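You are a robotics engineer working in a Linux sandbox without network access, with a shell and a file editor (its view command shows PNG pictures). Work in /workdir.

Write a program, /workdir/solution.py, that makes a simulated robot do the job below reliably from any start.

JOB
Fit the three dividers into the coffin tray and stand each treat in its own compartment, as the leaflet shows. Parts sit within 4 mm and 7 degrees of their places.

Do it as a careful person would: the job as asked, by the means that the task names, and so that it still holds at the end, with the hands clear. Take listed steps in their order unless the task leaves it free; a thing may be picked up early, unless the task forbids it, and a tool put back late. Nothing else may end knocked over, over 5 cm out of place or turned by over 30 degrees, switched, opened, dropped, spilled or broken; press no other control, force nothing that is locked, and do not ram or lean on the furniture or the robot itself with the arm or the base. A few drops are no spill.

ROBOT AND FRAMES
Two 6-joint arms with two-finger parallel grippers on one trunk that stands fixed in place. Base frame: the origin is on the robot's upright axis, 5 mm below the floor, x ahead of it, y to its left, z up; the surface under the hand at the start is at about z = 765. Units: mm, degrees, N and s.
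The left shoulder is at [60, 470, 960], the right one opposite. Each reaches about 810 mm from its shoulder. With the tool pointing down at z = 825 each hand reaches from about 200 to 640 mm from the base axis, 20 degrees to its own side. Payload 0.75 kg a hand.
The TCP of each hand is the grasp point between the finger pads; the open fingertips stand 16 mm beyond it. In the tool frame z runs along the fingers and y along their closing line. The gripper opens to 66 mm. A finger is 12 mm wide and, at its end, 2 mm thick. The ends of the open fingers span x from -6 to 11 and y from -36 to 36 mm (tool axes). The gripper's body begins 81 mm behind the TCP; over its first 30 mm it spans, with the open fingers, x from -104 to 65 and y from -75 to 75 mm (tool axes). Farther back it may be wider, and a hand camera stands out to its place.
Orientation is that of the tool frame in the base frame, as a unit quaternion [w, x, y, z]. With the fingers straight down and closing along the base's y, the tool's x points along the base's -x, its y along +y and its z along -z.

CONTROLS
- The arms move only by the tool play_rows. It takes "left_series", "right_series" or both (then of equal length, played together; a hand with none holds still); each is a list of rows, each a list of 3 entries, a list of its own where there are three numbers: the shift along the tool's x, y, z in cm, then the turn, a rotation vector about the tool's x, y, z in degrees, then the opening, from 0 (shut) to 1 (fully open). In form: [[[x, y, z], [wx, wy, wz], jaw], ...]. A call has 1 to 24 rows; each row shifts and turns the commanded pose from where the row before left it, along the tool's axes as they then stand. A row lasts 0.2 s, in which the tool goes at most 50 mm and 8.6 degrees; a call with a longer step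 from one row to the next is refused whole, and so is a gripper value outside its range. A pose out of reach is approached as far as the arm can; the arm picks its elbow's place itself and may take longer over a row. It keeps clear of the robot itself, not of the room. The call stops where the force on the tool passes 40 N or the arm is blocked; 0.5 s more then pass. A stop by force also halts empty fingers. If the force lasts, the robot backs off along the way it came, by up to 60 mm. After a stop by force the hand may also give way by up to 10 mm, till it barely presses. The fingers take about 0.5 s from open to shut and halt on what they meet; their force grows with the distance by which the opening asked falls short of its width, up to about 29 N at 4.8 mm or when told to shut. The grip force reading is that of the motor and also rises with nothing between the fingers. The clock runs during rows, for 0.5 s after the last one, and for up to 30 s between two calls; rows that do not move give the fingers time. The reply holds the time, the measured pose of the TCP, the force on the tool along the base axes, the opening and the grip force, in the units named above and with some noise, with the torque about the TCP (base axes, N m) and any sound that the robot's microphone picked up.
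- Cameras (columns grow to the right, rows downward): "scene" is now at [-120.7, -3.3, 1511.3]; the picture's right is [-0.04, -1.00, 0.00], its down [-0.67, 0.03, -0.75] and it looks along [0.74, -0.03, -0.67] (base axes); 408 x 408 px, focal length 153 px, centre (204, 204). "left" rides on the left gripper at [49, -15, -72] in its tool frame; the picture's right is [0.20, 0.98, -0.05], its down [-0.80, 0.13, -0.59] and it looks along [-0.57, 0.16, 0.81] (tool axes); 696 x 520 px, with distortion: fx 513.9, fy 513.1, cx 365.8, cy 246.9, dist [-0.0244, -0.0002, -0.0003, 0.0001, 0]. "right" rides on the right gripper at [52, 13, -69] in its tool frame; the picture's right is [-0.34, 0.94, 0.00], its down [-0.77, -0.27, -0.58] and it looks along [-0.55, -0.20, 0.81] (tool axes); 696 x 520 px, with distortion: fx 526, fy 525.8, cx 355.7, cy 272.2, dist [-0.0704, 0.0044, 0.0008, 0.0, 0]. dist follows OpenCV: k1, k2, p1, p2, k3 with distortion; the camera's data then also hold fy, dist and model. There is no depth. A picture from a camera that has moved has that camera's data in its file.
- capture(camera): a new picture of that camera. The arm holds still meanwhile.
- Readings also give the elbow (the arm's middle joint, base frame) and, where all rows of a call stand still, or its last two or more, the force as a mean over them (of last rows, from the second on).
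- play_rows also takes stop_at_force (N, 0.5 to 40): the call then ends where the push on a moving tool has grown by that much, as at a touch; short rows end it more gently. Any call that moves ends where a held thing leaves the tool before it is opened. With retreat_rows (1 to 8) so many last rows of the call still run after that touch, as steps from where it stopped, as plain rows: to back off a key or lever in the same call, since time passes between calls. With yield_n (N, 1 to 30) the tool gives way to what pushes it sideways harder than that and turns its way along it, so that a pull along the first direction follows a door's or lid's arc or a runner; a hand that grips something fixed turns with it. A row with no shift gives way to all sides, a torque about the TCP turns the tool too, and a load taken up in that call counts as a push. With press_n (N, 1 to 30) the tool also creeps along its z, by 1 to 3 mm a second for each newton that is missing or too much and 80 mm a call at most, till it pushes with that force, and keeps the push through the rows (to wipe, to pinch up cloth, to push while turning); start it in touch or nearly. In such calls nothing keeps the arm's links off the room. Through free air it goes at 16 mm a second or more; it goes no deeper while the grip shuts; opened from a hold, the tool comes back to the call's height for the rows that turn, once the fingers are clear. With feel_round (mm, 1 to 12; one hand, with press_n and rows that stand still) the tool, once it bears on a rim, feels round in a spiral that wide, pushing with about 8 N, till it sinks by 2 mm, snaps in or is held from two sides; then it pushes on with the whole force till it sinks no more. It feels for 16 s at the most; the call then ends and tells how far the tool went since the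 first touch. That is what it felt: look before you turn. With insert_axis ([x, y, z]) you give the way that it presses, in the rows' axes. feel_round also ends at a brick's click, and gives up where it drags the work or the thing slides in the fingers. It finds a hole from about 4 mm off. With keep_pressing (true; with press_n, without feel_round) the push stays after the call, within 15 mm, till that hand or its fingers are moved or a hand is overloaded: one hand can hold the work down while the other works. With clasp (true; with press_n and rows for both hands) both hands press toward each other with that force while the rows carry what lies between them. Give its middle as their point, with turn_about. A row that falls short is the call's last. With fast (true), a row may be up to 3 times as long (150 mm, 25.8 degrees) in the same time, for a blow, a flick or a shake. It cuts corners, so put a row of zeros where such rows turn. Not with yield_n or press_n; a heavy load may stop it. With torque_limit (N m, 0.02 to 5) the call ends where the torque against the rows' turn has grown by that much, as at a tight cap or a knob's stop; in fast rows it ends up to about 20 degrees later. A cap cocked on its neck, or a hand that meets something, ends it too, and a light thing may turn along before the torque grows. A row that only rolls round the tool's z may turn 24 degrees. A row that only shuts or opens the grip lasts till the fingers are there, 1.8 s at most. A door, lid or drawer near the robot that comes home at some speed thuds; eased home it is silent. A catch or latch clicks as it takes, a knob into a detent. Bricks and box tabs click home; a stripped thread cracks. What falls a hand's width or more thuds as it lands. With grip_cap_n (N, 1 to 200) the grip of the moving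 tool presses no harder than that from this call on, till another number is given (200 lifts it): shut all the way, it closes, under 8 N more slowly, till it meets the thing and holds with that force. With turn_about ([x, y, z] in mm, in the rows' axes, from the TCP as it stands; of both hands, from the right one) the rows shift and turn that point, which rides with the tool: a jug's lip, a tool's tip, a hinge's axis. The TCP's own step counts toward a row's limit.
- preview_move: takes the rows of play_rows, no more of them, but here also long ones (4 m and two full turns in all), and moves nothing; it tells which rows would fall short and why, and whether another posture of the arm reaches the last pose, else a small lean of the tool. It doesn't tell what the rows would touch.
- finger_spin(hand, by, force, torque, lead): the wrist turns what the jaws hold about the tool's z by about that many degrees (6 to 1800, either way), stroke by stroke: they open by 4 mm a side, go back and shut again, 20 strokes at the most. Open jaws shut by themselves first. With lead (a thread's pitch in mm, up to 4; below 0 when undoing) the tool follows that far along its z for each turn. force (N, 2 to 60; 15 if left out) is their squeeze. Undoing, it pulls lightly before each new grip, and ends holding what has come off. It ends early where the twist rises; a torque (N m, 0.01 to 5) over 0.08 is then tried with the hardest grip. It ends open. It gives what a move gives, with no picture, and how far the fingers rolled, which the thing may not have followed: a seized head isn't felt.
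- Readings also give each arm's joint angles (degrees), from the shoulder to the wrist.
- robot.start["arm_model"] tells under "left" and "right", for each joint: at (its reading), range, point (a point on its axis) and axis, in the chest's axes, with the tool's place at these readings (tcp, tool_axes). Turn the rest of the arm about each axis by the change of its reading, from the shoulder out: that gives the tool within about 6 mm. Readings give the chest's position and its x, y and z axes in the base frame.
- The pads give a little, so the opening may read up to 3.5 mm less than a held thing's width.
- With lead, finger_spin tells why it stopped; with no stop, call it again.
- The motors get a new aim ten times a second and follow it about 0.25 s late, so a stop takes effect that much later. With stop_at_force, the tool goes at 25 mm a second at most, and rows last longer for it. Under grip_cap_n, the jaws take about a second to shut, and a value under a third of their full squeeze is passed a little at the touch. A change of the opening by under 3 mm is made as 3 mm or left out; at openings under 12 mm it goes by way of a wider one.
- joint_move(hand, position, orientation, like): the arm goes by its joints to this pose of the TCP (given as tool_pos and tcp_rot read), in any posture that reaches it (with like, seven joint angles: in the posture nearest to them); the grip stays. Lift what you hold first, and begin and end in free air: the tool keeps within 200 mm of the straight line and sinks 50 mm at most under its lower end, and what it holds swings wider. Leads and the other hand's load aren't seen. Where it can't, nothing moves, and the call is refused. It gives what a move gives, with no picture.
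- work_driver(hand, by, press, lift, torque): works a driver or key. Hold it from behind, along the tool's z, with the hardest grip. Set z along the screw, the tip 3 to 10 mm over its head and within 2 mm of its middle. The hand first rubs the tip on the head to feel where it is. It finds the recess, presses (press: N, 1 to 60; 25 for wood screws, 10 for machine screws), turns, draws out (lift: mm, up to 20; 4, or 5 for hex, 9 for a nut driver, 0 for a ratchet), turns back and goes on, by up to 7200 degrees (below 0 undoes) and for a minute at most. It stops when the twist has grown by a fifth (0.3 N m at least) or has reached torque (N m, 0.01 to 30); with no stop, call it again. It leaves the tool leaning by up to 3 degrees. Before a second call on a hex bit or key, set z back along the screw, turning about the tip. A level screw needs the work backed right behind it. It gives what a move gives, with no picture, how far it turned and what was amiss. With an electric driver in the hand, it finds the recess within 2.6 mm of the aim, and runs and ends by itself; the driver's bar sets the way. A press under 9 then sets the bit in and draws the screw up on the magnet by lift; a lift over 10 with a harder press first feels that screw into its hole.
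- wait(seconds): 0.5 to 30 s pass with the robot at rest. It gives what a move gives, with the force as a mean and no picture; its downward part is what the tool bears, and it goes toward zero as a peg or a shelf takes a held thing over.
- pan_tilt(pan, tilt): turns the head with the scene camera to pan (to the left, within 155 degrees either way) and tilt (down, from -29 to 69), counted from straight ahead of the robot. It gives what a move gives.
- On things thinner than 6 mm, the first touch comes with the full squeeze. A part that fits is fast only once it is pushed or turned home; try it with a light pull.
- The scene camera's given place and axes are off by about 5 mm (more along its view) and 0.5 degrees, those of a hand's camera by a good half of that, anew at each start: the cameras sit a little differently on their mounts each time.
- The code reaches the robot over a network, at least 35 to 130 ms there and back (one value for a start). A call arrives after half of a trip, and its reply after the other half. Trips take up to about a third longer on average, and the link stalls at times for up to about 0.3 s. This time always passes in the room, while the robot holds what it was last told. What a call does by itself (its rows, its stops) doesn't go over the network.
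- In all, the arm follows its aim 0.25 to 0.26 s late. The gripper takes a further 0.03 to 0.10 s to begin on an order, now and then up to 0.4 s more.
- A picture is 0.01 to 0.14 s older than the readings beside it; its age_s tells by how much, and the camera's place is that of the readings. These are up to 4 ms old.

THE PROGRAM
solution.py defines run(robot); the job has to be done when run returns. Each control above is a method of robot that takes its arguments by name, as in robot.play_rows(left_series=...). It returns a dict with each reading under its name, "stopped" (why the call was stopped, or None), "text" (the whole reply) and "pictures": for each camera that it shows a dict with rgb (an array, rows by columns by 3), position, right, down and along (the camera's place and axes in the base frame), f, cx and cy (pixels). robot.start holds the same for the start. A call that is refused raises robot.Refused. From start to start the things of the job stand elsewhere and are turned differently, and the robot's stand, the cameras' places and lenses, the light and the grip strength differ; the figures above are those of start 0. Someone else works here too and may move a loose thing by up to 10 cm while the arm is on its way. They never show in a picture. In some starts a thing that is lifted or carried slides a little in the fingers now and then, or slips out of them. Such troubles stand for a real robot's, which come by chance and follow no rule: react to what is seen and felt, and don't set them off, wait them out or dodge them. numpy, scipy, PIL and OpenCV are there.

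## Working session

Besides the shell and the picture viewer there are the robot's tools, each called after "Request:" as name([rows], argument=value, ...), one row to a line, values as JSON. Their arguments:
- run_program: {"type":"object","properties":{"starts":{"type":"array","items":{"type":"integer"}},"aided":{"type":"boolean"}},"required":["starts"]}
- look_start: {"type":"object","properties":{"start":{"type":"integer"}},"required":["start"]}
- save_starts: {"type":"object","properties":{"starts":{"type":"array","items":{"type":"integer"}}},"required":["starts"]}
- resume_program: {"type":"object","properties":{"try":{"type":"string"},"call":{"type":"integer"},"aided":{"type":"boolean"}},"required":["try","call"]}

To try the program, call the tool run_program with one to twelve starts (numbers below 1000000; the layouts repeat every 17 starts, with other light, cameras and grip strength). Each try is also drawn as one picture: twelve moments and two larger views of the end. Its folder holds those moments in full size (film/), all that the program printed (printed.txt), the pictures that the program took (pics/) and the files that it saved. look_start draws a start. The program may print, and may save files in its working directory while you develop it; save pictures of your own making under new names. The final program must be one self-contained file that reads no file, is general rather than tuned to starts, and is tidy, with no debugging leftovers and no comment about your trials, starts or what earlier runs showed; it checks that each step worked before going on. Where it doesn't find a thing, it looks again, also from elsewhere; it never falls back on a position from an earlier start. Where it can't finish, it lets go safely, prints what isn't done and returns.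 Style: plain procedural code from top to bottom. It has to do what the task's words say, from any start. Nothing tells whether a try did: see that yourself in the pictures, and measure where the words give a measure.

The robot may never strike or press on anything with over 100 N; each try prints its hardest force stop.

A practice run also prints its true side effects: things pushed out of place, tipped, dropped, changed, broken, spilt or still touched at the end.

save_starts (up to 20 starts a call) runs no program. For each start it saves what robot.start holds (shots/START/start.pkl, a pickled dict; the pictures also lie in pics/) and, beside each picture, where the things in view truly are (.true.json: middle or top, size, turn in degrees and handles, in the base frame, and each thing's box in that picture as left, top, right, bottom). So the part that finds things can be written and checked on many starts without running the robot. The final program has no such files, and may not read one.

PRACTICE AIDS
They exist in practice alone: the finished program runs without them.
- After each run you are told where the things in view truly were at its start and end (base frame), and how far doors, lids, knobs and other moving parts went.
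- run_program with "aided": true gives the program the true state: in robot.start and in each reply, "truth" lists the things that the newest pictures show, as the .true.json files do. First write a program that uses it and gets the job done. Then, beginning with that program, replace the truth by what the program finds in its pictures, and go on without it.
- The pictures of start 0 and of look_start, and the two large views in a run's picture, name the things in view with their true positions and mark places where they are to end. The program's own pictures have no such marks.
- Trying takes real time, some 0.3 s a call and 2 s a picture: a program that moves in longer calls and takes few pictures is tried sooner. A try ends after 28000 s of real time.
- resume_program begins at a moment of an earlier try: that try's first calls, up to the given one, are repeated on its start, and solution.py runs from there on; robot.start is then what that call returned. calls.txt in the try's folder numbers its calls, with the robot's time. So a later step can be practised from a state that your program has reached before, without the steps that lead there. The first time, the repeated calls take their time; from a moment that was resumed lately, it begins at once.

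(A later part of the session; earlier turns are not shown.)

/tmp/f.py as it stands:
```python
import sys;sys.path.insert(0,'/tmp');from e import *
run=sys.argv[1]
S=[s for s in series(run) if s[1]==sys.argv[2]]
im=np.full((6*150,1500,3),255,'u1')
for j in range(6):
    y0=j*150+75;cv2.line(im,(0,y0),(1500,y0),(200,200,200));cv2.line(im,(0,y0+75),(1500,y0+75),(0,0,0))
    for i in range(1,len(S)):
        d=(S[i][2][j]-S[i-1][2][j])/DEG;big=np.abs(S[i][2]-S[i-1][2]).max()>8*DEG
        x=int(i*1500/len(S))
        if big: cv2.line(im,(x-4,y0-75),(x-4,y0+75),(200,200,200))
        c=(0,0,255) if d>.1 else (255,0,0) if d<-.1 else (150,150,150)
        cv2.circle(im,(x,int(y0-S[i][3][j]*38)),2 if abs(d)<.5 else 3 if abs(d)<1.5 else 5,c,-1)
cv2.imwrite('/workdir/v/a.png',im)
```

```bash
cd /workdir && ls -la . src dev; wc -l src/*.py ; cat build.sh ; cat src/00_head.py src/10_geometry.py
```

```text
.:
total 132
drwxr-xr-x 10 agent agent  4096 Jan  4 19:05 .
drwxr-xr-x 22 root  root   4096 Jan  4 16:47 ..
-rw-r--r--  1 agent agent    32 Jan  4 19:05 .gitignore
drwxr-xr-x  2 agent agent  4096 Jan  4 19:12 __pycache__
-rwxr-xr-x  1 agent agent   165 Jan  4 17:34 build.sh
drwxr-xr-x  2 agent agent  4096 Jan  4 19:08 dev
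drwxr-xr-x  2 agent agent  4096 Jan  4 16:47 pics
drwxr-xr-x 41 agent agent  4096 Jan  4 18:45 runs
drwxr-xr-x 19 agent agent  4096 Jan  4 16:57 shots
-rw-r--r--  1 agent agent 78763 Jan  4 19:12 solution.py
drwxr-xr-x  2 agent agent  4096 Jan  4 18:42 src
drwxr-xr-x  3 agent agent  4096 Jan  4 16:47 start0
drwxr-xr-x  2 agent agent  4096 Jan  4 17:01 v

dev:
total 460
drwxr-xr-x  2 agent agent   4096 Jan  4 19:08 .
drwxr-xr-x 10 agent agent   4096 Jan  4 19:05 ..
-rw-r--r--  1 agent agent    986 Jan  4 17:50 aided.py
-rw-r--r--  1 agent agent   1555 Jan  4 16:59 base0.py
-rw-r--r--  1 agent agent    967 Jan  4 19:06 budget.py
-rw-r--r--  1 agent agent   1494 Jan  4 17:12 cal0.py
-rw-r--r--  1 agent agent  32162 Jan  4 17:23 cams.pkl
-rw-r--r--  1 agent agent   1043 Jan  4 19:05 cmp.py
-rw-r--r--  1 agent agent    475 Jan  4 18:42 ed.py
-rw-r--r--  1 agent agent    785 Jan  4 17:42 gather.py
-rw-r--r--  1 agent agent   2590 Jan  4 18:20 hooks.py
-rw-r--r--  1 agent agent    309 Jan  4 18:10 instest.py
-rw-r--r--  1 agent agent   1207 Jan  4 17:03 kin0.py
-rw-r--r--  1 agent agent    605 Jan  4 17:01 mont.py
-rw-r--r--  1 agent agent   1435 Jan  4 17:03 mv0.py
-rw-r--r--  1 agent agent   1029 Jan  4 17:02 ortho.py
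-rw-r--r--  1 agent agent    199 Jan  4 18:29 par.sh
-rw-r--r--  1 agent agent    645 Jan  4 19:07 path.py
-rw-r--r--  1 agent agent    627 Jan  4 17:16 plot.py
-rw-r--r--  1 agent agent   1337 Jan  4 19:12 show.py
-rw-r--r--  1 agent agent  78763 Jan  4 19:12 sol.py
-rw-r--r--  1 agent agent    654 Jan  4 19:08 stops.py
-rw-r--r--  1 agent agent   1553 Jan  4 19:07 t_held.py
-rw-r--r--  1 agent agent   1928 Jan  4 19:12 t_hunt.py
-rw-r--r--  1 agent agent   2665 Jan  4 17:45 tools.py
-rw-r--r--  1 agent agent   1356 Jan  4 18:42 trace.py
-rw-r--r--  1 agent agent  26934 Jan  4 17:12 trayfits.pkl
-rw-r--r--  1 agent agent 215768 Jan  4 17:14 trayfits2.pkl
-rw-r--r--  1 agent agent   8699 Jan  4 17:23 vis0.py

src:
total 112
drwxr-xr-x  2 agent agent  4096 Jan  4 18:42 .
drwxr-xr-x 10 agent agent  4096 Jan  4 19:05 ..
-rw-r--r--  1 agent agent  3729 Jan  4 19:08 00_head.py
-rw-r--r--  1 agent agent  4685 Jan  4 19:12 10_geometry.py
-rw-r--r--  1 agent agent  7119 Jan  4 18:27 20_shapes.py
-rw-r--r--  1 agent agent  4125 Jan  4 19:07 30_estimate.py
-rw-r--r--  1 agent agent 13776 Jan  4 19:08 40_vision.py
-rw-r--r--  1 agent agent  4250 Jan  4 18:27 50_map.py
-rw-r--r--  1 agent agent  4843 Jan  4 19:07 55_hunt.py
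-rw-r--r--  1 agent agent  7226 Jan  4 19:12 60_motion.py
-rw-r--r--  1 agent agent  6235 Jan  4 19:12 65_travel.py
-rw-r--r--  1 agent agent  7772 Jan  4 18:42 70_plan.py
-rw-r--r--  1 agent agent  4266 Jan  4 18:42 75_search.py
-rw-r--r--  1 agent agent 10737 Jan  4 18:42 80_job.py
   71 src/00_head.py
  128 src/10_geometry.py
  147 src/20_shapes.py
  127 src/30_estimate.py
  274 src/40_vision.py
   82 src/50_map.py
  106 src/55_hunt.py
  161 src/60_motion.py
  142 src/65_travel.py
  163 src/70_plan.py
  103 src/75_search.py
  257 src/80_job.py
 1761 total
#!/bin/bash
cd /workdir; cat src/*.py > solution.py
for f in "$@"; do cat dev/$f.py >> solution.py; done
cat src/*.py > dev/sol.py
python3 -m py_compile solution.py
"""Fits three dividers into the coffin tray and stands a treat in each compartment.

The scene camera gives a rough map. The hand cameras match the edges of known shapes, and one
Kalman filter keeps the places of the things together with the errors of arms and cameras.
Lengths are mm and angles radians, unless a name or a comment says degrees.
"""
from itertools import product

import cv2
import numpy as np
from numpy.linalg import inv, norm
from scipy.spatial import ConvexHull
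from scipy.spatial.transform import Rotation

DEG = np.pi / 180
HANDS = ("left", "right")
OTHER = {"left": "right", "right": "left"}
FULL_GAP = 66.0
TOOL_DOWN = np.diag([-1.0, 1.0, -1.0])
PAD = np.array([2.7, 0.0, 11.0])  # middle of the finger pads in the tool frame

# Shapes at nominal size; their common scale is measured. A thing's frame is in the middle of its
# foot. The tray's x runs from its head to its foot, a divider's x along its length.
TRAY_OUTLINE = np.array([[-134.5, -54.6], [-64.9, -82.1], [134.5, -46.1],
                         [134.5, 46.1], [-64.9, 82.1], [-134.5, 54.6]])
WALL, FLOOR, RIM = 9.7, 9.05, 32.25
SLOT_WIDTH = 6.0
SLOT_END = {"long divider": 74.4, "short divider": 57.7}
HALF_LENGTH = {"long divider": 73.5, "short divider": 56.9, "middle divider": 86.0}
THICKNESS, HEIGHT = 4.95, 29.6
DIVIDERS = tuple(HALF_LENGTH)

# A treat is a stack of convex lobes, each a profile of (radius, height) turned about z.
LOBES = {
    "marshmallow": [[(13.5, 0), (15.3, 1), (16, 3), (16.7, 29), (16.6, 33), (15.6, 35), (13.5, 35.9)]],
    "ghost": [[(15, 0), (17.2, 2), (18, 5.5), (17.3, 9.5), (15.3, 13)],
              [(15, 14), (16, 17), (16.3, 20), (15.7, 23), (14, 26)],
              [(13.6, 27), (14.3, 31), (14.1, 35), (12.6, 39), (9.5, 42), (5, 44.5)],
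              [(5, 44), (1.2, 49.8)]],
    "brownie": [[(15, 0), (16.5, 1), (17, 3), (18.1, 25), (17.7, 27.5), (16, 29.2), (10, 29.8)]],
    "cupcake": [[(14.5, 0), (15.2, 1), (18, 21)],
                [(17, 21), (18.7, 24.5), (17.5, 27.5), (12.8, 35), (6, 44), (2.5, 46.8)]],
    "pumpkin": [[(10, 0), (14.5, 2.5), (17.7, 8), (19.1, 15), (18.8, 21), (16.8, 27), (13, 31.3), (8, 33)],
                [(3.1, 32.5), (2.5, 39.8)]],
}
TREATS = tuple(LOBES)
ROUGHNESS = {"marshmallow": 0.4, "ghost": 0.4, "brownie": 0.4, "cupcake": 0.9, "pumpkin": 0.6}
GRIP_WIDTH = {"marshmallow": 33, "ghost": 30, "brownie": 37, "cupcake": 37, "pumpkin": 38}
GRIP_HEIGHT = {"marshmallow": 24, "ghost": 29, "brownie": 21, "cupcake": 23, "pumpkin": 18}
FACE = np.array([[-5.0, -13.3, 34.2], [5.0, -13.3, 34.2], [0, -14.0, 27.7]])  # the ghost's eyes and mouth

# Bounds of each thing's tints under neutral light.
WOOD = (0.05, -0.9, 3.7), (0.6, -0.2, 6)
COLOURS = {"marshmallow": ((-0.35, -0.75, 4.2), (0, -0.2, 6)), "ghost": ((-0.08, -0.18, 4.0), (0.1, 0.06, 6)),
           "brownie": ((0.06, -0.25, 3.2), (0.35, 0.02, 5)), "cupcake": ((0.15, 0.4, 3.2), (0.6, 1.1, 6)),
           "pumpkin": ((0.25, -2.5, 3.5), (1.2, -0.5, 6))}

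# The leaflet: its steps, and each part's x, y and turn in the tray's frame.
STEPS = (("long divider", "short divider"), ("middle divider",),
         ("ghost", "marshmallow"), ("cupcake", "brownie"), ("pumpkin",))
PLACES = {"long divider": (-51.8, 0, 90 * DEG), "short divider": (39.9, 0, 90 * DEG),
          "middle divider": (-35.8, 0, 0), "ghost": (-86.4, 29.6, 0),
          "marshmallow": (-86.4, -29.6, 0), "cupcake": (-4.9, 30.6, 0),
          "brownie": (-4.9, -30.6, 0), "pumpkin": (84.2, 0, 0)}
PARTS = sum(STEPS, ())
THINGS = ("tray",) + PARTS

SOFT_GRIP = 3.5  # N, well under what dents a treat
PULL = 40.0  # how far the tray may be drawn toward the robot

W = {}  # all that is known about the robot and the room; filled by begin()


# ---------------------------------------------------------------- geometry

def frame(x=0.0, y=0.0, z=0.0, rx=0.0, ry=0.0, rz=0.0):
    """A 4 x 4 pose from a shift and a rotation vector."""
    pose = np.eye(4)
    pose[:3, :3] = cv2.Rodrigues(np.array([rx, ry, rz], float))[0]
    pose[:3, 3] = x, y, z
    return pose


def unframe(pose):
    return np.r_[pose[:3, 3], Rotation.from_matrix(pose[:3, :3]).as_rotvec()]


def apply(pose, points):
    return np.asarray(points, float) @ pose[:3, :3].T + pose[:3, 3]


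def wrap(angle):
    return (angle + np.pi) % (2 * np.pi) - np.pi


def heading(pose):
    return np.arctan2(pose[1, 0], pose[0, 0])


def tilt(pose):
    return np.arccos(np.clip(pose[2, 2], -1, 1))


def tool_pose(position, azimuth, lean):
    """Fingers down, then leaning so that they point toward the azimuth."""
    pose = frame(*position, rz=azimuth) @ frame(ry=-lean)
    pose[:3, :3] = pose[:3, :3] @ TOOL_DOWN
    return pose


def project(picture, points):
    """Pixels of points that are given in the camera's frame."""
    depth = np.maximum(points[..., 2], 1)
    x = np.clip(points[..., 0] / depth, -1.5, 1.5)
    y = np.clip(points[..., 1] / depth, -1.5, 1.5)
    k1, k2, p1, p2, k3 = (float(k) for k in picture.get("dist", np.zeros(5)))
    r = x * x + y * y
    gain = 1 + r * (k1 + r * (k2 + r * k3))
    u = picture["f"] * (x * gain + 2 * p1 * x * y + p2 * (r + 2 * x * x))
    v = picture.get("fy", picture["f"]) * (y * gain + p1 * (r + 2 * y * y) + 2 * p2 * x * y)
    return np.stack([u + picture["cx"] - 0.5, v + picture["cy"] - 0.5], -1)


def given_camera(picture):
    pose = frame(*picture["position"])
    axes = np.array([picture["right"], picture["down"], picture["along"]]).T
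    pose[:3, :3] = Rotation.from_matrix(axes).as_matrix()
    return pose


def box(xs, ys, zs):
    return np.array([[x, y, z] for x in xs for y in ys for z in zs], float)


def disc(radius, step, zs):
    """A grid of points within the radius of the z axis."""
    steps = np.arange(-(radius // step), radius // step + 1) * step
    points = box(steps, steps, zs)
    return points[norm(points[:, :2], axis=1) <= radius]


def solid(points):
    """The bounding planes of the convex hull of the points."""
    return np.unique(ConvexHull(points).equations.round(5), axis=0)


def placed(solids, pose, size=1.0):
    back = inv(pose)
    return [planes * [1, 1, 1, size] @ back for planes in solids]


def hidden(points, eye, solids, grow=-0.15):
    """Which of the points the solids hide from the eye."""
    covered = np.zeros(len(points), bool)
    for planes in solids:
        rate = (eye - points) @ planes[:, :3].T
        rate[np.abs(rate) < 1e-9] = 1e-9
        cross = (grow - planes[:, 3] - points @ planes[:, :3].T) / rate
        enter = np.where(rate < 0, cross, 0).max(1).clip(0)
        covered |= enter < np.where(rate > 0, cross, 1).min(1).clip(None, 1)
    return covered


def gaps(points, solids):
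    """Each point's distance from the nearest solid, below zero inside it."""
    if not solids:
        return np.full(len(points), 1e3)
    planes = np.vstack(solids)
    starts = np.cumsum([0] + [len(s) for s in solids[:-1]])
    return np.maximum.reduceat(planes[:, :3] @ points.T + planes[:, 3:], starts).min(0)


# ---------------------------------------------------------------- kinematics

def forward(hand, q):
    ahead, up, forearm, wrist = W["links"]
    return (frame(*W["shoulder"][hand], rz=q[0]) @ frame(ry=q[1]) @ frame(ahead, 0, up, ry=q[2])
            @ frame(z=forearm, rz=q[3]) @ frame(ry=q[4]) @ frame(z=wrist, rz=q[5]))


def inverse(hand, pose):
    """Joint angles with the elbow up; out of reach, those of the stretched arm."""
    ahead, up, forearm, wrist = W["links"]
    upper, crook = np.hypot(ahead, up), np.arctan2(ahead, up)
    to = pose[:3, 3] - wrist * pose[:3, 2] - W["shoulder"][hand]
    far = np.clip(norm(to), 50, upper + forearm - 1e-6)
    waist = np.arctan2(to[1], to[0])
    inner = np.arccos((upper ** 2 + far ** 2 - forearm ** 2) / (2 * upper * far))
    shoulder = np.arctan2(norm(to[:2]), to[2]) - inner - crook
    elbow = np.arccos((far ** 2 - upper ** 2 - forearm ** 2) / (2 * upper * forearm)) + crook
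    rest = frame(ry=-shoulder - elbow) @ frame(rz=-waist) @ pose
    return np.array([waist, shoulder, elbow, np.arctan2(rest[1, 2], rest[0, 2]), tilt(rest),
                     np.arctan2(rest[2, 1], -rest[2, 0])])


def joint_room(hand, pose):
    """Degrees that the tightest joint has to spare at this pose, below zero out of reach."""
    q = inverse(hand, pose) / DEG
    return min((q - [-120, -40, 19, -110, 12, -166]).min(), ([120, 69, 142, 110, 122, 166] - q).min())
```

```bash
cd /workdir && cat src/50_map.py src/55_hunt.py src/60_motion.py
```

```text
# ---------------------------------------------------------------- the rough map

MAP_STEP = 4.0
MAP = np.stack(np.meshgrid(np.arange(150, 850, MAP_STEP), np.arange(-720, 720, MAP_STEP), indexing="ij"), -1)


def tints(rgb, blur):
    """For each pixel, the logarithms of red against green, of blue against green and of light."""
    image = cv2.GaussianBlur(np.log(np.asarray(rgb, "f4") + 12), (0, 0), blur)
    return np.dstack([image[..., ::2] - image[..., 1:2], image.mean(2)])


def top_view(picture):
    """Maps of the warmth and the light of the table top, from a picture of the scene camera."""
    points = np.dstack([MAP, np.full(MAP.shape[:2], table_z() + 15)])
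    uv = project(picture, apply(inv(given_camera(picture)), points)).astype("f4")
    top = cv2.remap(tints(picture["rgb"], 0.5), uv, None, cv2.INTER_LINEAR, borderMode=cv2.BORDER_REPLICATE)
    return top[..., 0] - top[..., 1], top[..., 2]


def patches(image, half_length, half_width, centre):
    """The three places round the centre where an oblong of this size stands out best on all sides."""
    score = np.full(image.shape, -np.inf)
    steps = np.arange(-48, 49) * MAP_STEP
    for turn in np.arange(0, 180, 10) * DEG:
        u, v, _ = apply(frame(rz=turn), box(steps, steps, (0,))).T.reshape(3, len(steps), -1)
        ends, flanks = np.abs(u) - half_length, np.abs(v) - half_width
        areas = [(ends < 0) & (flanks < 0)]
        areas += [(np.abs(ends - 30) < 15) & (flanks < 10) & (side * u > 0) for side in (-1, 1)]
        areas += [(np.abs(flanks - 30) < 15) & (ends < 10) & (side * v > 0) for side in (-1, 1)]
        inside, *sides = [cv2.filter2D(image, -1, area / area.sum()) for area in areas]
        score = np.maximum(score, inside - (np.max(sides, 0) + np.mean(sides, 0)) / 2)
    reach = np.min([norm(MAP - W["shoulder"][hand][:2], axis=2) for hand in HANDS], 0)
    score -= np.maximum(norm((MAP - centre) / [120, 330], axis=2) - 1, 0) / 5
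    score[(reach > 720) | (MAP[..., 0] < 250)] = -np.inf
    found = []
    for _ in range(3):
        found.append(MAP.reshape(-1, 2)[score.argmax()])
        score[norm(MAP - found[-1], axis=2) < 150] = -np.inf
    return found


def room_behind_edge(warmth):
    """A map of how far each place lies behind the table's near edge, where cloth meets floor."""
    near = np.abs(MAP[..., 1] - where("tray")[1, 3]) < 300
    edges = []
    for turn in np.arange(-30, 31, 1.5) * DEG:
        inward = np.array([np.cos(turn), np.sin(turn)])
        depth = MAP[near] @ inward
        for edge in (cloud("tray")[:, :2] @ inward).min() - np.arange(40, 260, MAP_STEP):
            floor, cloth = (warmth[near][np.abs(depth - edge - offset) < 12] for offset in (-12, 12))
            edges.append(((floor.sum() - len(floor) * cloth.sum() / (len(cloth) + 1)), edge, turn))
    _, edge, turn = max(edges)
    return MAP @ [np.cos(turn), np.sin(turn)] - edge


def read_map(picture):
    """Where the holder and the slab seem to be, and maps of whiteness and of the table's extent."""
    warmth, light = top_view(picture)
    places = np.c_[MAP.reshape(-1, 2), np.full(warmth.size, table_z() + 3)]
    tray = gaps(places, placed(SHAPES["tray"]["solids"], where("tray"), scale())).reshape(warmth.shape)
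    behind = room_behind_edge(warmth)
    rest = (tray > 18) & (behind > 0)
    wood, white = (np.clip(image - np.median(image[rest & (tray < 70)]), 0, most) * rest
                   for image, most in ((warmth, 0.6), (light, 0.9)))
    centre = where("tray")[:2, 3]
    return patches(wood, 55, 50, centre), patches(white, 95, 62, centre), white, behind


def note_bare_cloth(holder, slab, white, behind):
    """Keeps how far the cloth reaches round each place, up to holder, slab and the table's edge."""
    from_slab = norm(MAP - slab, axis=2)
    on_slab = (cv2.medianBlur(white, 5) > 0.7 * np.percentile(white[from_slab < 60], 70)) & (from_slab < 150)
    bare = ~on_slab & (norm(MAP - holder, axis=2) > 75) & (behind > 10)
    W["bare"] = cv2.distanceTransform(bare.astype("u1"), cv2.DIST_L2, 5) * MAP_STEP


def bare_room(points):
    rows, columns = np.rint((points[:, :2] - MAP[0, 0]) / MAP_STEP).astype(int).T
    return W["bare"][rows.clip(0, MAP.shape[0] - 1), columns.clip(0, MAP.shape[1] - 1)]


# ---------------------------------------------------------------- searching the hands' pictures

def colour_match(view, name):
    """From 0 to 1, how well each pixel has the thing's colour."""
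    if "tints" not in view:
        image = tints(view["rgb"], 1.5)
        samples = image[::4, ::4, :2].reshape(-1, 2)
        cast = np.median(samples, 0)
        for _ in range(15):
            cast = np.average(samples, 0, np.exp(-((samples - cast) ** 2).sum(1) / 0.01) + 1e-12)
        view["tints"] = image - np.r_[cast, 0].astype("f4")
    beyond = view["tints"] - view["tints"].clip(*np.array(COLOURS.get(name, WOOD), "f4"))
    return np.exp(-(beyond ** 2) @ np.array([100, 50, 6], "f4"))


def candidates(view, name, poses, spots, count):
    """Of these poses at these spots, the ones at which the view best shows the thing."""
    to_camera, colour = inv(camera(view["hand"])), colour_match(view, name)
    core = SHAPES[name]["core"] * scale()
    shifts = (spots @ to_camera[:3, :3].T).astype("f4")
    scored = []
    for pose in poses:
        at = to_camera @ pose
        row, column, shown = pixel_index(view, project(view, apply(at, core).astype("f4") + shifts[:, None]))
        likeness = np.where(shown, colour[row, column], 0.4).mean(1)
        keep = np.flatnonzero(likeness > max(0.45, 0.7 * likeness.max()))
        if len(keep) == 0:
            continue
        at = to_camera @ frame(*spots[keep].mean(0)) @ pose
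        points, directions, _ = visible_edges(name, inv(at)[:3, 3] / scale())
        normal = linearise(view, at, points * scale(), directions)[1]
        points = apply(to_camera @ pose, points * scale()).astype("f4")
        for stride in (1 + len(points) // 50, 1):
            uv = project(view, points[::stride] + shifts[keep, None])
            score = edge_support(view, 1 if name == "tray" else 2, uv, normal[::stride]).mean(1) + 0.4 * likeness[keep]
            order = np.argsort(-score)[:60]
            keep, score = keep[order], score[order]
        scored += [(merit, spot, pose) for merit, spot in zip(score, spots[keep])]
    found = []
    for _, spot, pose in sorted(scored, key=lambda entry: -entry[0])[:400]:
        pose = frame(*spot) @ pose
        if len(found) < count and all(apart(pose, other) > 9 for other in found):
            found.append(pose)
    return found


def revisit(view):
    note_joints(view["hand"], forward(view["hand"], view["q"]))


def evidence(views, name):
    """Fits a thing in all these views and gives the share of its edges that they show.

    Ends and notches count most, for they tell the dividers apart.
    """
    shown, sought = 0, 30
    for view in views:
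        revisit(view)
        fit = fit_thing(view, name)
        if fit is None:
            continue
        weight, z = np.ones(len(fit["good"])), fit["points"][:, 2]
        if name in DIVIDERS:
            weight = np.where(z > HEIGHT - 1, 0.6, 3 * (z > (12 if name in SLOT_END else 1)))
        shown, sought = shown + weight @ fit["good"], sought + weight.sum()
        if fit["quality"] > 0.6:
            fuse(fit)
    return shown / sought


def hunt(views, name, centre, radius):
    """Searches one hand's latest views for a thing near the centre. True if it was found."""
    hand, before = views[0]["hand"], snapshot()
    origin = frame(*centre[:2], table_z())
    if name in TREATS:
        poses = [origin @ frame(*spot) for spot in disc(radius + 20, 30, (6,))]
        spots, spread = disc(22, 2.5, (0,)), doubt(5, 3, 0.3, 0)
    else:
        poses = [origin @ frame(rz=turn * DEG) for turn in range(45, 225, 3)]
        spots, spread = disc(radius, 3, (5,)), doubt(6, 3, 0.3, 3)
    if name == "tray":
        spots, spread = disc(radius, 5, (-15, 0, 15)), doubt(12, 0, 0, 4)
    tries, results = [], [(0.62, before)]
    for first, flip in product(range(len(views)), (0, np.pi) if name in ("tray", "middle divider") else (0,)):
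        W["q"][hand] = views[first]["q"]
        found = candidates(views[first], name, [pose @ frame(rz=flip) for pose in poses], spots, 3)
        tries += [(first, pose) for pose in found]
    for first, pose in tries:
        restore(before)
        pose[2, 3] = table_z() if name == "tray" else pose[2, 3]
        put(name, "table", pose, spread)
        merit = evidence(views[first:] + views[:first], name)
        if gaps(apply(where(name), SHAPES[name]["core"] * scale()), thing_solids([name])).min() > 5:
            results.append((merit, snapshot()))
    best = max(results, key=lambda result: result[0])[1]
    restore(best)
    if best is not before and name in W["votes"]:
        W["votes"][name] *= 0
        for view in views:
            revisit(view)
            if track([view], name):
                read_turn(view, name)
    note_joints(hand, forward(hand, before["q"][hand]))
    return best is not before


# ---------------------------------------------------------------- moving

STIFFNESS = np.array([80, 80, 80, 40, 40, 10]) * 1000.0  # N mm per radian
HAND_LOAD = (0, 0, -2.85), (11, 0, -84)  # the weight that the motors don't allow for, and its place


def yielding(hand, q, force, point):
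    """How far the joints give way to a force, in base axes, at a point of the tool."""
    work = np.array([apply(forward(hand, q + step), point) @ force for step in 1e-5 * np.eye(7, 6)])
    return (work[:6] - work[6]) / 1e-5 / STIFFNESS


def resting_aim(hand):
    """The command under which the arm stands where it is."""
    q = W["q"][hand]
    return forward(hand, q - yielding(hand, q, *HAND_LOAD))


def read_pose(reply, hand):
    w, x, y, z = reply[hand + "_tcp_rot"]
    pose = frame(*reply[hand + "_tool_pos"])
    pose[:3, :3] = Rotation.from_quat([x, y, z, w]).as_matrix()
    return pose


def begin(robot):
    start = robot.start
    W.clear()
    W.update({"robot": robot, "random": np.random.default_rng(0), "on": {}, "base": {},
              "votes": {"ghost": np.zeros(180), "middle divider": np.zeros(2)},
              "searching": True, "lost": set(), "hand shapes": {}, "x": np.zeros(2 + 6 * len(BLOCKS))})
    W["x"][:2] = 760, 1
    W["skyline"] = np.arange(-800.0, 801, 10), np.zeros(161)
    W["P"] = np.diag(np.r_[10, 0.06, np.zeros(6 * len(BLOCKS))] ** 2)
    for key in ("shoulder", "q", "aim", "gap", "jaw", "bracket", "lens", "sag", "play"):
        W[key] = {}
    for hand in HANDS:
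        model = start["arm_model"][hand]
        point = np.array(model["point"])
        upper = point[3] - point[1]
        crook = np.arccos(upper[2] / norm(upper)) * np.sign(upper[:2] @ (point[5] - point[1])[:2])
        crook -= model["at"][1] * DEG
        W["links"] = (norm(upper) * np.sin(crook), norm(upper) * np.cos(crook),
                      norm(point[5] - point[3]), norm(model["tcp"] - point[5]))
        W["shoulder"][hand] = start["chest position"] + point[1]
    for hand in HANDS:
        W["q"][hand] = inverse(hand, read_pose(start, hand))
        W["aim"][hand] = resting_aim(hand)
        W["gap"][hand] = W["jaw"][hand] = FULL_GAP
        W["lens"][hand] = start["pictures"][hand]
        W["bracket"][hand] = inv(read_pose(start, hand)) @ given_camera(start["pictures"][hand])
        W["sag"][hand] = np.zeros(6)
        W["play"][hand] = np.array([0.31, 0.55, 0.43, 0.08, 0.08, 0.3]) * DEG
        loosen((hand, "joints"), np.array([0.8, 0.6, 0.8, 2.2, 1.8, 3]) * DEG)
        loosen((hand, "mount"), doubt(2, 3.5, 0.3, 0.3))
        loosen((hand, "flex"), FLEX)


def play(hand, aims, **options):
    """Plays one row for each of these commanded poses. False if the call was cut short."""
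    for first in range(0, len(aims), 24):
        rows = []
        for aim in aims[first:first + 24]:
            step = unframe(inv(W["aim"][hand]) @ aim)
            step *= min(1, 49 / (norm(step[:3]) + 1e-9), 8.5 * DEG / (norm(step[3:]) + 1e-9))
            step = step.round(7)
            rows.append([(step[:3] / 10).tolist(), (step[3:] / DEG).tolist(), float(W["jaw"][hand] / FULL_GAP)])
            W["aim"][hand] = W["aim"][hand] @ frame(*step)
        reply = W["robot"].play_rows(**{hand + "_series": rows}, **options)
        for each in HANDS:
            W["gap"][each] = reply[each + "_opening"]
        note_joints(hand, read_pose(reply, hand))
        if reply["stopped"] or "out of reach" in reply["text"]:
            W["aim"][hand] = resting_aim(hand)
            return False
    return True


def set_jaw(hand, gap, rows=2, **options):
    W["jaw"][hand] = min(gap, FULL_GAP)
    return play(hand, [W["aim"][hand]] * rows, **options)


def waypoints(hand, start, goal, pace, eased=False):
    """Poses from start to goal, at most pace mm apart. Wide turns are made by the wrist's joints."""
    step, wrist = unframe(inv(start) @ goal), frame(z=-W["links"][3])
    first, last = inverse(hand, start), inverse(hand, goal)
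    wide = norm(step[3:]) > 12 * DEG or norm(goal[:2, 3] - start[:2, 3]) > 60
    way = max(norm(step[:3]), 300 * norm(step[3:]), 160 * wide * np.abs(last - first).max())
    shares = np.linspace(0, 1, int(way / pace * (1.5 if eased else 1)) + 2)[1:]
    poses = []
    for share in shares ** 2 * (3 - 2 * shares) if eased else shares:
        pose = start @ frame(*step * share)
        if wide:
            q = first + share * (last - first)
            centre = ((1 - share) * start @ wrist + share * goal @ wrist)[:3, 3]
            arm = inverse(hand, frame(*centre) @ inv(wrist))
            q[:3] += (arm - q)[:3] * np.clip((135 * DEG - arm[2]) / (20 * DEG), 0, 1)
            height, pose = pose[2, 3], forward(hand, q)
            pose[2, 3] = height
        poses.append(pose)
    return poses


def learn_lag(hand, before):
    """Refines each joint's sag and friction by how it trails its aim after a short, free move."""
    q, play_width = W["q"][hand], W["play"][hand]
    lag = inverse(hand, W["aim"][hand]) - inverse(hand, resting_aim(hand)) + W["sag"][hand]
    way = np.sign(q - before) * (np.abs(q - before) > 0.12 * DEG)
    surprise = np.clip(lag - np.where(way, way * play_width, lag.clip(-play_width, play_width)), -DEG, DEG)
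    W["sag"][hand] = np.clip(W["sag"][hand] - 0.2 * surprise, -0.7 * DEG, 0.7 * DEG)
    W["play"][hand] = np.clip(play_width + 0.1 * way * surprise, 0.03 * DEG, DEG)


def follow(hand, poses, push=(0, 0, 0), point=PAD):
    """Leads the true tool through the poses, aiming each joint past its sag and friction.

    With push, that point of the tool builds up this force on the way.
    """
    unflex = inv(frame(*W["x"][AT[hand, "flex"]]))
    joints = np.array([inverse(hand, pose @ unflex) for pose in poses]) - W["x"][AT[hand, "joints"]]
    steps = np.diff(np.vstack([W["q"][hand], joints]), axis=0)
    ways = np.clip(steps * min(len(poses), 6) / (0.12 * DEG), -1, 1) ** 3
    aims = []
    for row, (q, way) in enumerate(zip(joints, ways), 1):
        lead = way * W["play"][hand] - W["sag"][hand] - yielding(hand, q, *HAND_LOAD)
        aims.append(forward(hand, q + lead + yielding(hand, q, np.array(push) * min(1, 1.5 * row / len(poses)), point)))
    return play(hand, aims + aims[-1:])


def move(hand, goal, pace=8.0):
    """A short, straight move through free air."""
    before = W["q"][hand]
    done = follow(hand, waypoints(hand, where(hand), goal, pace))
    if done:
        learn_lag(hand, before)
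    return done


def press(hand, goal, push, point=PAD, rows=5):
    """A slow move in touch, which ends pushing with the given force."""
    poses = waypoints(hand, where(hand), goal, min(2.5, apart(where(hand), goal) / rows + 0.01))
    return follow(hand, poses, push, point)


def apart(a, b):
    """How far two poses differ, with a degree counted as 1 mm."""
    step = unframe(inv(a) @ b)
    return max(norm(step[:3]), norm(step[3:]) / DEG)


def settle(hand, goal, within=1.0, tries=4, pace=6.0):
    """Moves to the goal and corrects until the tool is there. False if a call was cut short."""
    for _ in range(tries):
        if not move(hand, goal, pace):
            return False
        if apart(where(hand), goal) < within:
            break
    return True
```

```bash
cd /workdir && cat src/65_travel.py src/70_plan.py src/75_search.py
```

```text
# ---------------------------------------------------------------- keeping clear

def surroundings(hand=None, but=()):
    """Solids and surface points of the table and the things; for a hand, the other hand as well."""
    but = tuple(but) + ((held_by(hand),) if hand else ())
    solids = thing_solids(but) + [np.array([[0, 0, 1, -table_z()]])]
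    points = [cloud(name) for name in W["on"] if name not in but] + [np.zeros((1, 3))]
    if hand:
        other = OTHER[hand]
        parts, skin = hand_shape(other, W["gap"][other])
        for up, back in ((0, 0), (-40, 0), (0, 45)) if held_by(other) else ((0, 0),):
            pose = frame(z=up) @ where(other) @ frame(z=-back)
            solids += [planes - [0, 0, 0, 35] for planes in placed(parts, pose)]
            points.append(apply(pose, skin[::2]))
    return solids, np.vstack(points)


def clearance(hand, pose, gap, around):
    solids, points = hand_shape(hand, gap)
    return min(gaps(apply(pose, points), around[0]).min(), gaps(apply(inv(pose), around[1]), solids).min())


def overreach(hand, pose):
    """How far the hand stands out behind the things of the job, where the leaflet and the like are."""
    x, y, z = apply(pose, hand_shape(hand, FULL_GAP)[1]).T
    return max(0, (x - np.interp(y, *W["skyline"]) - 0.2 * (z - table_z())).max())


def note_skyline():
    """Keeps, for each y, the x up to which the room above the table is known to be free."""
    points = np.vstack([cloud(name) for name in W["on"]])
    y, x = W["skyline"]
    behind = points[:, 0] - 0.6 * np.maximum(np.abs(y[:, None] - points[:, 1]) - 20, 0)
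    W["skyline"] = y, np.maximum(x, behind.max(1).clip(where("tray")[0, 3]) + 15)


def bearing(hand, point):
    out = point[:2] - W["shoulder"][hand][:2]
    return np.arctan2(out[1], out[0])


def raised(hand, pose, level):
    """The pose lifted to that level, and drawn toward the shoulder if it is then out of reach."""
    pose = frame(z=max(0, level - pose[2, 3])) @ pose
    for _ in range(30):
        if inverse(hand, pose)[2] > 20 * DEG:
            break
        way = bearing(hand, pose[:3, 3])
        pose = frame(-2 * np.cos(way), -2 * np.sin(way)) @ pose
    return pose


def travel(hand, goal):
    """Goes up, across and down to the goal, only as high as hand and load need to pass."""
    start, load, around = where(hand), held_by(hand), surroundings(hand)
    carried = apply(inv(start), cloud(load)) if load else np.zeros((1, 3))

    def free(pose):
        return min(clearance(hand, pose, W["jaw"][hand] or W["gap"][hand], around),
                   gaps(apply(pose, carried), around[0]).min()) > 15

    lowest = min(start[2, 3], goal[2, 3])
    if W["searching"] and norm(goal[:2, 3] - start[:2, 3]) > 15:
        lowest = max(lowest, table_z() + 115)
    for level in np.arange(lowest, max(lowest, table_z() + 150) + 11, 10):
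        up, over = raised(hand, start, level), raised(hand, goal, level)
        if all(free(pose) for pose in [up] + waypoints(hand, up, over, 15)):
            break
    else:
        if apart(where(OTHER[hand]), parking(OTHER[hand])) > 40 and not held_by(OTHER[hand]):
            return park(OTHER[hand]) and travel(hand, goal)
    legs = [(a, b) for a, b in ((start, up), (up, over), (over, goal)) if apart(a, b) > 0.5]
    poses = [pose for a, b in legs for pose in waypoints(hand, a, b, 24 if load else 36, eased=True)]
    return follow(hand, poses or [goal])


def parking(hand):
    return tool_pose(W["shoulder"][hand] + [210, 0, 40], 0, 0)


def park(hand):
    """Takes the hand straight up and then home, out of the way of the other."""
    start, goal = where(hand), parking(hand)
    if apart(start, goal) < 40:
        return True
    up = raised(hand, start, table_z() + 125)
    return follow(hand, waypoints(hand, start, up, 30, eased=True) + waypoints(hand, up, goal, 40, eased=True))


# ---------------------------------------------------------------- choosing views

def viewpoint(hand, point, distance, azimuth, lean):
    """The tool pose from which the camera sees the point just past the fingertips."""
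    eye = W["bracket"][hand][:3, 3]
    sight = np.array([9, 0, 16]) - eye
    pose = tool_pose((0, 0, 0), azimuth, lean)
    pose[:3, 3] = point - pose[:3, :3] @ (eye + distance * sight / norm(sight))
    return pose


def best_view(hand, points, but=(), azimuth=None, lean=10 * DEG):
    """The safe pose that shows the points best, near the wished azimuth and lean."""
    centre = (points.min(0) + points.max(0)) / 2
    around = surroundings(hand)
    screens = thing_solids(but) + hand_solids(OTHER[hand])
    natural = bearing(hand, centre)
    size = np.array(W["lens"][hand]["rgb"].shape[1::-1])
    best = None, np.inf
    for turn, tip, distance in product(np.arange(-120, 121, 15) * DEG, np.arange(-20, 41, 10) * DEG,
                                       (140, 175, 215, 260, 320, 400)):
        cost = distance / 120 + 0.4 * turn ** 2 + 2 * (tip - lean) ** 2
        if azimuth is not None:
            cost += 3 * wrap(natural + turn - azimuth) ** 2
        pose = viewpoint(hand, centre, distance, natural + turn, tip)
        if cost > best[1] or joint_room(hand, pose) < 6:
            continue
        if W["searching"] and pose[2, 3] < table_z() + 110:
            continue
        eye = pose @ W["bracket"][hand]
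        framed = (np.abs(project(W["lens"][hand], apply(inv(eye), points)) - size / 2) < size / 2 - 25).all(1)
        fingers = placed(hand_shape(hand, FULL_GAP)[0][:2], pose)
        cost += (12 if W["searching"] else 6) * np.mean(~framed | hidden(points, eye[:3, 3], screens + fingers, -1))
        beyond = overreach(hand, pose)
        cost += (beyond / 15) ** 2
        if cost < best[1] and beyond < 45 and clearance(hand, pose, FULL_GAP, around) > 25:
            best = pose, cost
    return best[0]


def go_to_view(hand, points, names, **wishes):
    pose = best_view(hand, points, names, **wishes)
    if pose is not None:
        travel(hand, pose)
    set_jaw(hand, FULL_GAP)


def go_and_look(hand, points, *names, **wishes):
    """Takes the open hand to a good view of the points, if there is one, and looks."""
    go_to_view(hand, points, names, **wishes)
    return look([hand], *names)


# ---------------------------------------------------------------- choosing grips

def seat(name):
    """A part's place in the tray's frame."""
    x, y, turn = PLACES[name]
    return frame(x * scale(), y * scale(), FLOOR * scale(), rz=turn)


def like_turns(name):
    """The turns, in degrees, after which a part looks the same."""
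    if name in ("ghost", "middle divider"):
        return (0,)
    return (0, 180) if name in DIVIDERS else tuple(range(0, 360, 15))


def width(name):
    return GRIP_WIDTH.get(name, THICKNESS) * scale()


def grips(name):
    """Ways to hold an upright part: turn about it and lean in degrees, and mm along it."""
    if name in TREATS:
        return list(product(range(0, 360, 15), range(-10, 41, 5), (0,)))
    reach = HALF_LENGTH[name] * scale() - 20
    return list(product((0, 180), range(-35, 41, 5), [u for u in range(-64, 65, 8) if 10 < abs(u) < reach]))


def grip_pose(name, grip):
    """The tool in the part's frame."""
    turn, lean, along = grip
    height = GRIP_HEIGHT[name] * scale() if name in TREATS else HEIGHT * scale() - 10
    return tool_pose((along, 0, height), turn * DEG, lean * DEG) @ frame(*-PAD)


def pose_cost(hand, pose, gap, around, wanted=7):
    """What speaks against working at this pose: tight joints, tight room, reaching far back."""
    room = joint_room(hand, pose)
    if room < 0 or joint_room(hand, frame(z=40) @ pose) < 0:
        return np.inf
    free = clearance(hand, pose, gap, around)
    if free < 0:
        return np.inf
    return (max(0, 20 - room) / 10) ** 2 + (2.3 * max(0, 1 - free / wanted)) ** 2 + (overreach(hand, pose) / 25) ** 2


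def grip_costs(name, pose, keys, taking):
    """The cost of each (hand, grip) that can take the part, or let go of it, at this pose."""
    around = surroundings(but=[name])
    costs = {(hand, grip): pose_cost(hand, pose @ grip_pose(name, grip), width(name) + 7, around, 14 if taking else 6)
             + 0.4 * (grip[1] / 30) ** 2 + (grip[2] / 70) ** 2 for hand, grip in keys}
    return {key: cost for key, cost in costs.items() if cost < np.inf}


def seat_costs(name):
    """For each (hand, grip), the least cost of putting the part in, and the part's turn for it."""
    costs = {}
    for (hand, grip), cost in grip_costs(name, where("tray") @ seat(name), product(HANDS, grips(name)), False).items():
        for turn in like_turns(name):
            key = hand, ((grip[0] - turn) % 360, grip[1], -grip[2] if turn else grip[2])
            costs[key] = min(costs.get(key, (np.inf, 0)), (cost, turn))
    return costs


def cheapest(costs, count):
    ranked = sorted(costs, key=costs.get)
    return [key for hand in HANDS for key in [k for k in ranked if k[0] == hand][:count]]


def resting_places(name):
    """Poses on the bare table, between the arms, where a part can stand to be gripped anew."""
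    solids = thing_solids([name])
    spots = box(np.arange(230, 520, 10), np.arange(-200, 201, 20), (table_z(),))
    stretch = np.max([norm(spots[:, :2] - W["shoulder"][hand][:2], axis=1) for hand in HANDS], 0)
    half = HALF_LENGTH.get(name, 0) * scale()
    places = []
    for turn in np.arange(0, 360, 15) * DEG:
        points = (spots[:, None] + apply(frame(rz=turn), box(np.linspace(-half, half, 5), (0,), (15,)))).reshape(-1, 3)
        free = gaps(points, solids) - (25 if name in TREATS else 0)
        room = np.minimum(free, bare_room(points) - 10).reshape(-1, 5).min(1)
        cost = np.where(room > 10, (np.maximum(45 - room, 0) / 20) ** 2, np.inf)
        best = np.argmin(cost + (np.maximum(stretch - 540, 0) / 70) ** 2)
        places.append((frame(*spots[best], rz=turn), cost[best]))
    return [place for place in places if place[1] < np.inf]


def plan_move(name):
    """The best next move of a part: cost, hand, grip, what it goes onto and its pose there."""
    here = grip_costs(name, where(name), product(HANDS, grips(name)), True)
    there = seat_costs(name)
    plans = [(here[key] + there[key][0], *key, "tray", seat(name) @ frame(rz=there[key][1] * DEG))
             for key in here if key in there]
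    if here and there and min([plan[0] for plan in plans], default=np.inf) > 4:
        for pose, cost in resting_places(name):
            down = grip_costs(name, pose, cheapest(here, 30), False)
            up = grip_costs(name, pose, cheapest(there, 30), True)
            if down and up:
                key = min(down, key=lambda k: here[k] + down[k])
                cost += 3.5 + here[key] + down[key] + min(up[k] + there[k][0] for k in up)
                plans.append((cost, *key, "table", inv(where("table")) @ pose))
    return min(plans, key=lambda plan: plan[0], default=None)


def tool_for(hand, goal):
    """The tool pose that brings the hand's load to the goal."""
    return goal @ inv(where(held_by(hand))) @ where(hand)


def workable(hand, goal):
    """Whether the load, as it really sits in the fingers, can be brought to the goal."""
    pose = tool_for(hand, goal)
    around = surroundings(but=[held_by(hand)])
    return joint_room(hand, pose) > -2.5 and clearance(hand, pose, W["gap"][hand], around) > -0.5


def other_destination(hand, name, seats):
    """The best of these seats for the load as it is held, or else a place to rest it."""
    options = [(0, "tray", pose) for pose in seats]
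    options += [(20 + cost, "table", inv(where("table")) @ pose) for pose, cost in resting_places(name)]
    around = surroundings(but=[name])
    costs = [cost + pose_cost(hand, tool_for(hand, where(onto) @ pose), width(name) + 5, around)
             for cost, onto, pose in options]
    return options[np.argmin(costs)][1:] if min(costs, default=np.inf) < np.inf else (None, None)


def wall_grips():
    """Poses of the tool, in the tray's frame, that pinch a wall."""
    poses = []
    for a, b in zip(TRAY_OUTLINE, np.roll(TRAY_OUTLINE, -1, 0)):
        wall = frame(*a * scale(), rz=np.arctan2(*(b - a)[::-1]))
        for share, turn, lean in product((0.25, 0.4, 0.7), (0, np.pi), np.arange(0, 41, 10) * DEG):
            point = np.array([share * norm(b - a), WALL / 2, RIM - 9]) * scale()
            poses.append(wall @ tool_pose(point, turn, lean) @ frame(*-PAD))
    return poses


def plan_pull():
    """The hand, grip and shift to draw the tray nearer, if its far places are too hard to reach."""
    state, tray = snapshot(), where("tray")
    others = thing_solids([name for name in THINGS if "tray" in (name, W["on"][name])])
    rim, shifts = cloud("tray"), []
    for way in (None,) + tuple(np.arange(120, 241, 20) * DEG):
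        shift = np.zeros(3) if way is None else PULL * np.array([np.cos(way), np.sin(way), 0])
        if way is not None and (gaps(rim + shift, others).min() < 15
                                or bare_room(rim + shift).min() < min(8, bare_room(rim).min() + 1)):
            continue
        put("tray", "table", frame(*shift) @ tray, np.zeros(6))
        for name in DIVIDERS:
            put(name, "tray", where("tray") @ seat(name), np.zeros(6))
        cost = sum(min([(20, 0), *seat_costs(name).values()])[0] for name in ("ghost", "cupcake"))
        restore(state)
        if way is None and cost < 7:
            return None
        shifts.append((cost + 2 * shift.any(), shift))
    shift = min(shifts, key=lambda entry: entry[0])[1]
    around, plans = surroundings(), []
    for hand, grip in product(HANDS, wall_grips() if shift.any() else ()):
        lever = np.cross((tray @ grip - tray)[:3, 3], shift)[2] / PULL
        if joint_room(hand, frame(*shift) @ tray @ grip) > 2:
            plans.append((pose_cost(hand, tray @ grip, 30, around) + (lever / 50) ** 2, hand, grip, shift))
    best = min(plans, key=lambda plan: plan[0], default=(np.inf,))
    return best[1:] if best[0] < np.inf else None


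# ---------------------------------------------------------------- looking round

def nearest_hand(point):
    """The empty hand whose shoulder is nearest to the point."""
    return min((hand for hand in HANDS if not held_by(hand)),
               key=lambda hand: norm(point[:2] - W["shoulder"][hand][:2]))


def search_at(spot, names, radius=125, turns=(0, -40, 40)):
    """Looks at a spot from several sides. Gives those of the named things that it finds there."""
    hand, points = nearest_hand(spot), disc(0.8 * radius, 0.35 * radius, (20,)) + [*spot[:2], table_z()]
    park(OTHER[hand])
    views = [go_and_look(hand, points, azimuth=bearing(hand, spot) + turn * DEG) for turn in turns]
    views = [view for view in views if view]
    return [name for name in names if views and hunt(views, name, spot, radius)]


def table_spots(start):
    """Spots that cover the table within reach, the nearest to the start first."""
    spots = box(np.arange(330, 700, 140), np.arange(-450, 601, 150), (0,))
    spots = spots[spots[:, 0] < np.interp(spots[:, 1], *W["skyline"]) + 110]
    return sorted(spots, key=lambda spot: norm(spot[:2] - start[:2]))


def find_tray(picture):
    for spot in patches(top_view(picture)[0], 130, 68, (450, 0)):
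        W["skyline"][1][:] = spot[0]
        if search_at(spot, ["tray"], 90, (0,)) or search_at(spot, ["tray"], 130):
            note_skyline()
            hand = OTHER[nearest_hand(spot)]
            park(OTHER[hand])
            go_and_look(hand, cloud("tray"), "tray")
            return True
    return False


def survey():
    """Finds the tray and all parts. False if something isn't to be found."""
    for hand in HANDS:
        measured = find_own_fingers(prepare(W["lens"][hand], hand))
        park(hand)
        if not measured:
            find_own_fingers(take(hand))
    for pan in (0, 15):
        W["robot"].pan_tilt(pan=pan, tilt=50)
        picture = W["robot"].capture(camera="scene")["pictures"]["scene"]
        if find_tray(picture):
            break
        for hand in HANDS:
            park(hand)
    else:
        return False
    holders, slabs, white, behind = read_map(picture)
    homes = []
    for group, hints in ((DIVIDERS, holders), (sorted(TREATS, key=lambda name: name == "ghost"), slabs)):
        spots = hints + table_spots(hints[0])
        for attempt in range(len(spots)):
            known = [middle(name)[:2] for name in group if name in W["on"]]
            missing = [name for name in group if name not in W["on"]]
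            if not missing:
                break
            if known and attempt in (1, 3):
                search_at(np.mean(known, 0), missing, 150, (-20, 20, -70, 70))
            else:
                search_at(spots.pop(0), missing)
        else:
            return False
        home = np.median(known, 0)
        homes.append(next((hint for hint in hints if norm(hint - home) < 70), home))
    note_bare_cloth(*homes, white, behind)
    note_skyline()
    W["searching"] = False
    return True


def find_again(name):
    """Searches for a thing that isn't where it was: first near by, then all over the table."""
    W["searching"] = True
    last = middle(name)
    found = (search_at(last, [name]) or search_at(last, [name], 160, (-20, 20, -70, 70))
             or any(search_at(spot, [name]) for spot in table_spots(last)))
    W["searching"] = False
    if found and name in PARTS and gaps(middle(name)[None] * [1, 1, 0] + [0, 0, table_z() + 3],
                                        thing_solids(PARTS))[0] < 0:
        put(name, "tray", where(name), doubt(2, 2, 2, 0 if name in TREATS else 2))
    return bool(found)


def neighbours(name):
    return [other for other in PARTS if other != name and W["on"][other] == "table"
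            and norm(middle(other) - middle(name)) < 170]


def review(name):
    """Looks over a part and its neighbours, and finds again those that have been moved."""
    group = [name] + neighbours(name)
    hand = nearest_hand(middle(name))
    park(OTHER[hand])
    view = go_and_look(hand, np.vstack([cloud(each)[::4] for each in group]), *group)
    missed = [each for each in group if view and view["seen"][each] is False]
    return name not in [each for each in missed if not find_again(each)]
```

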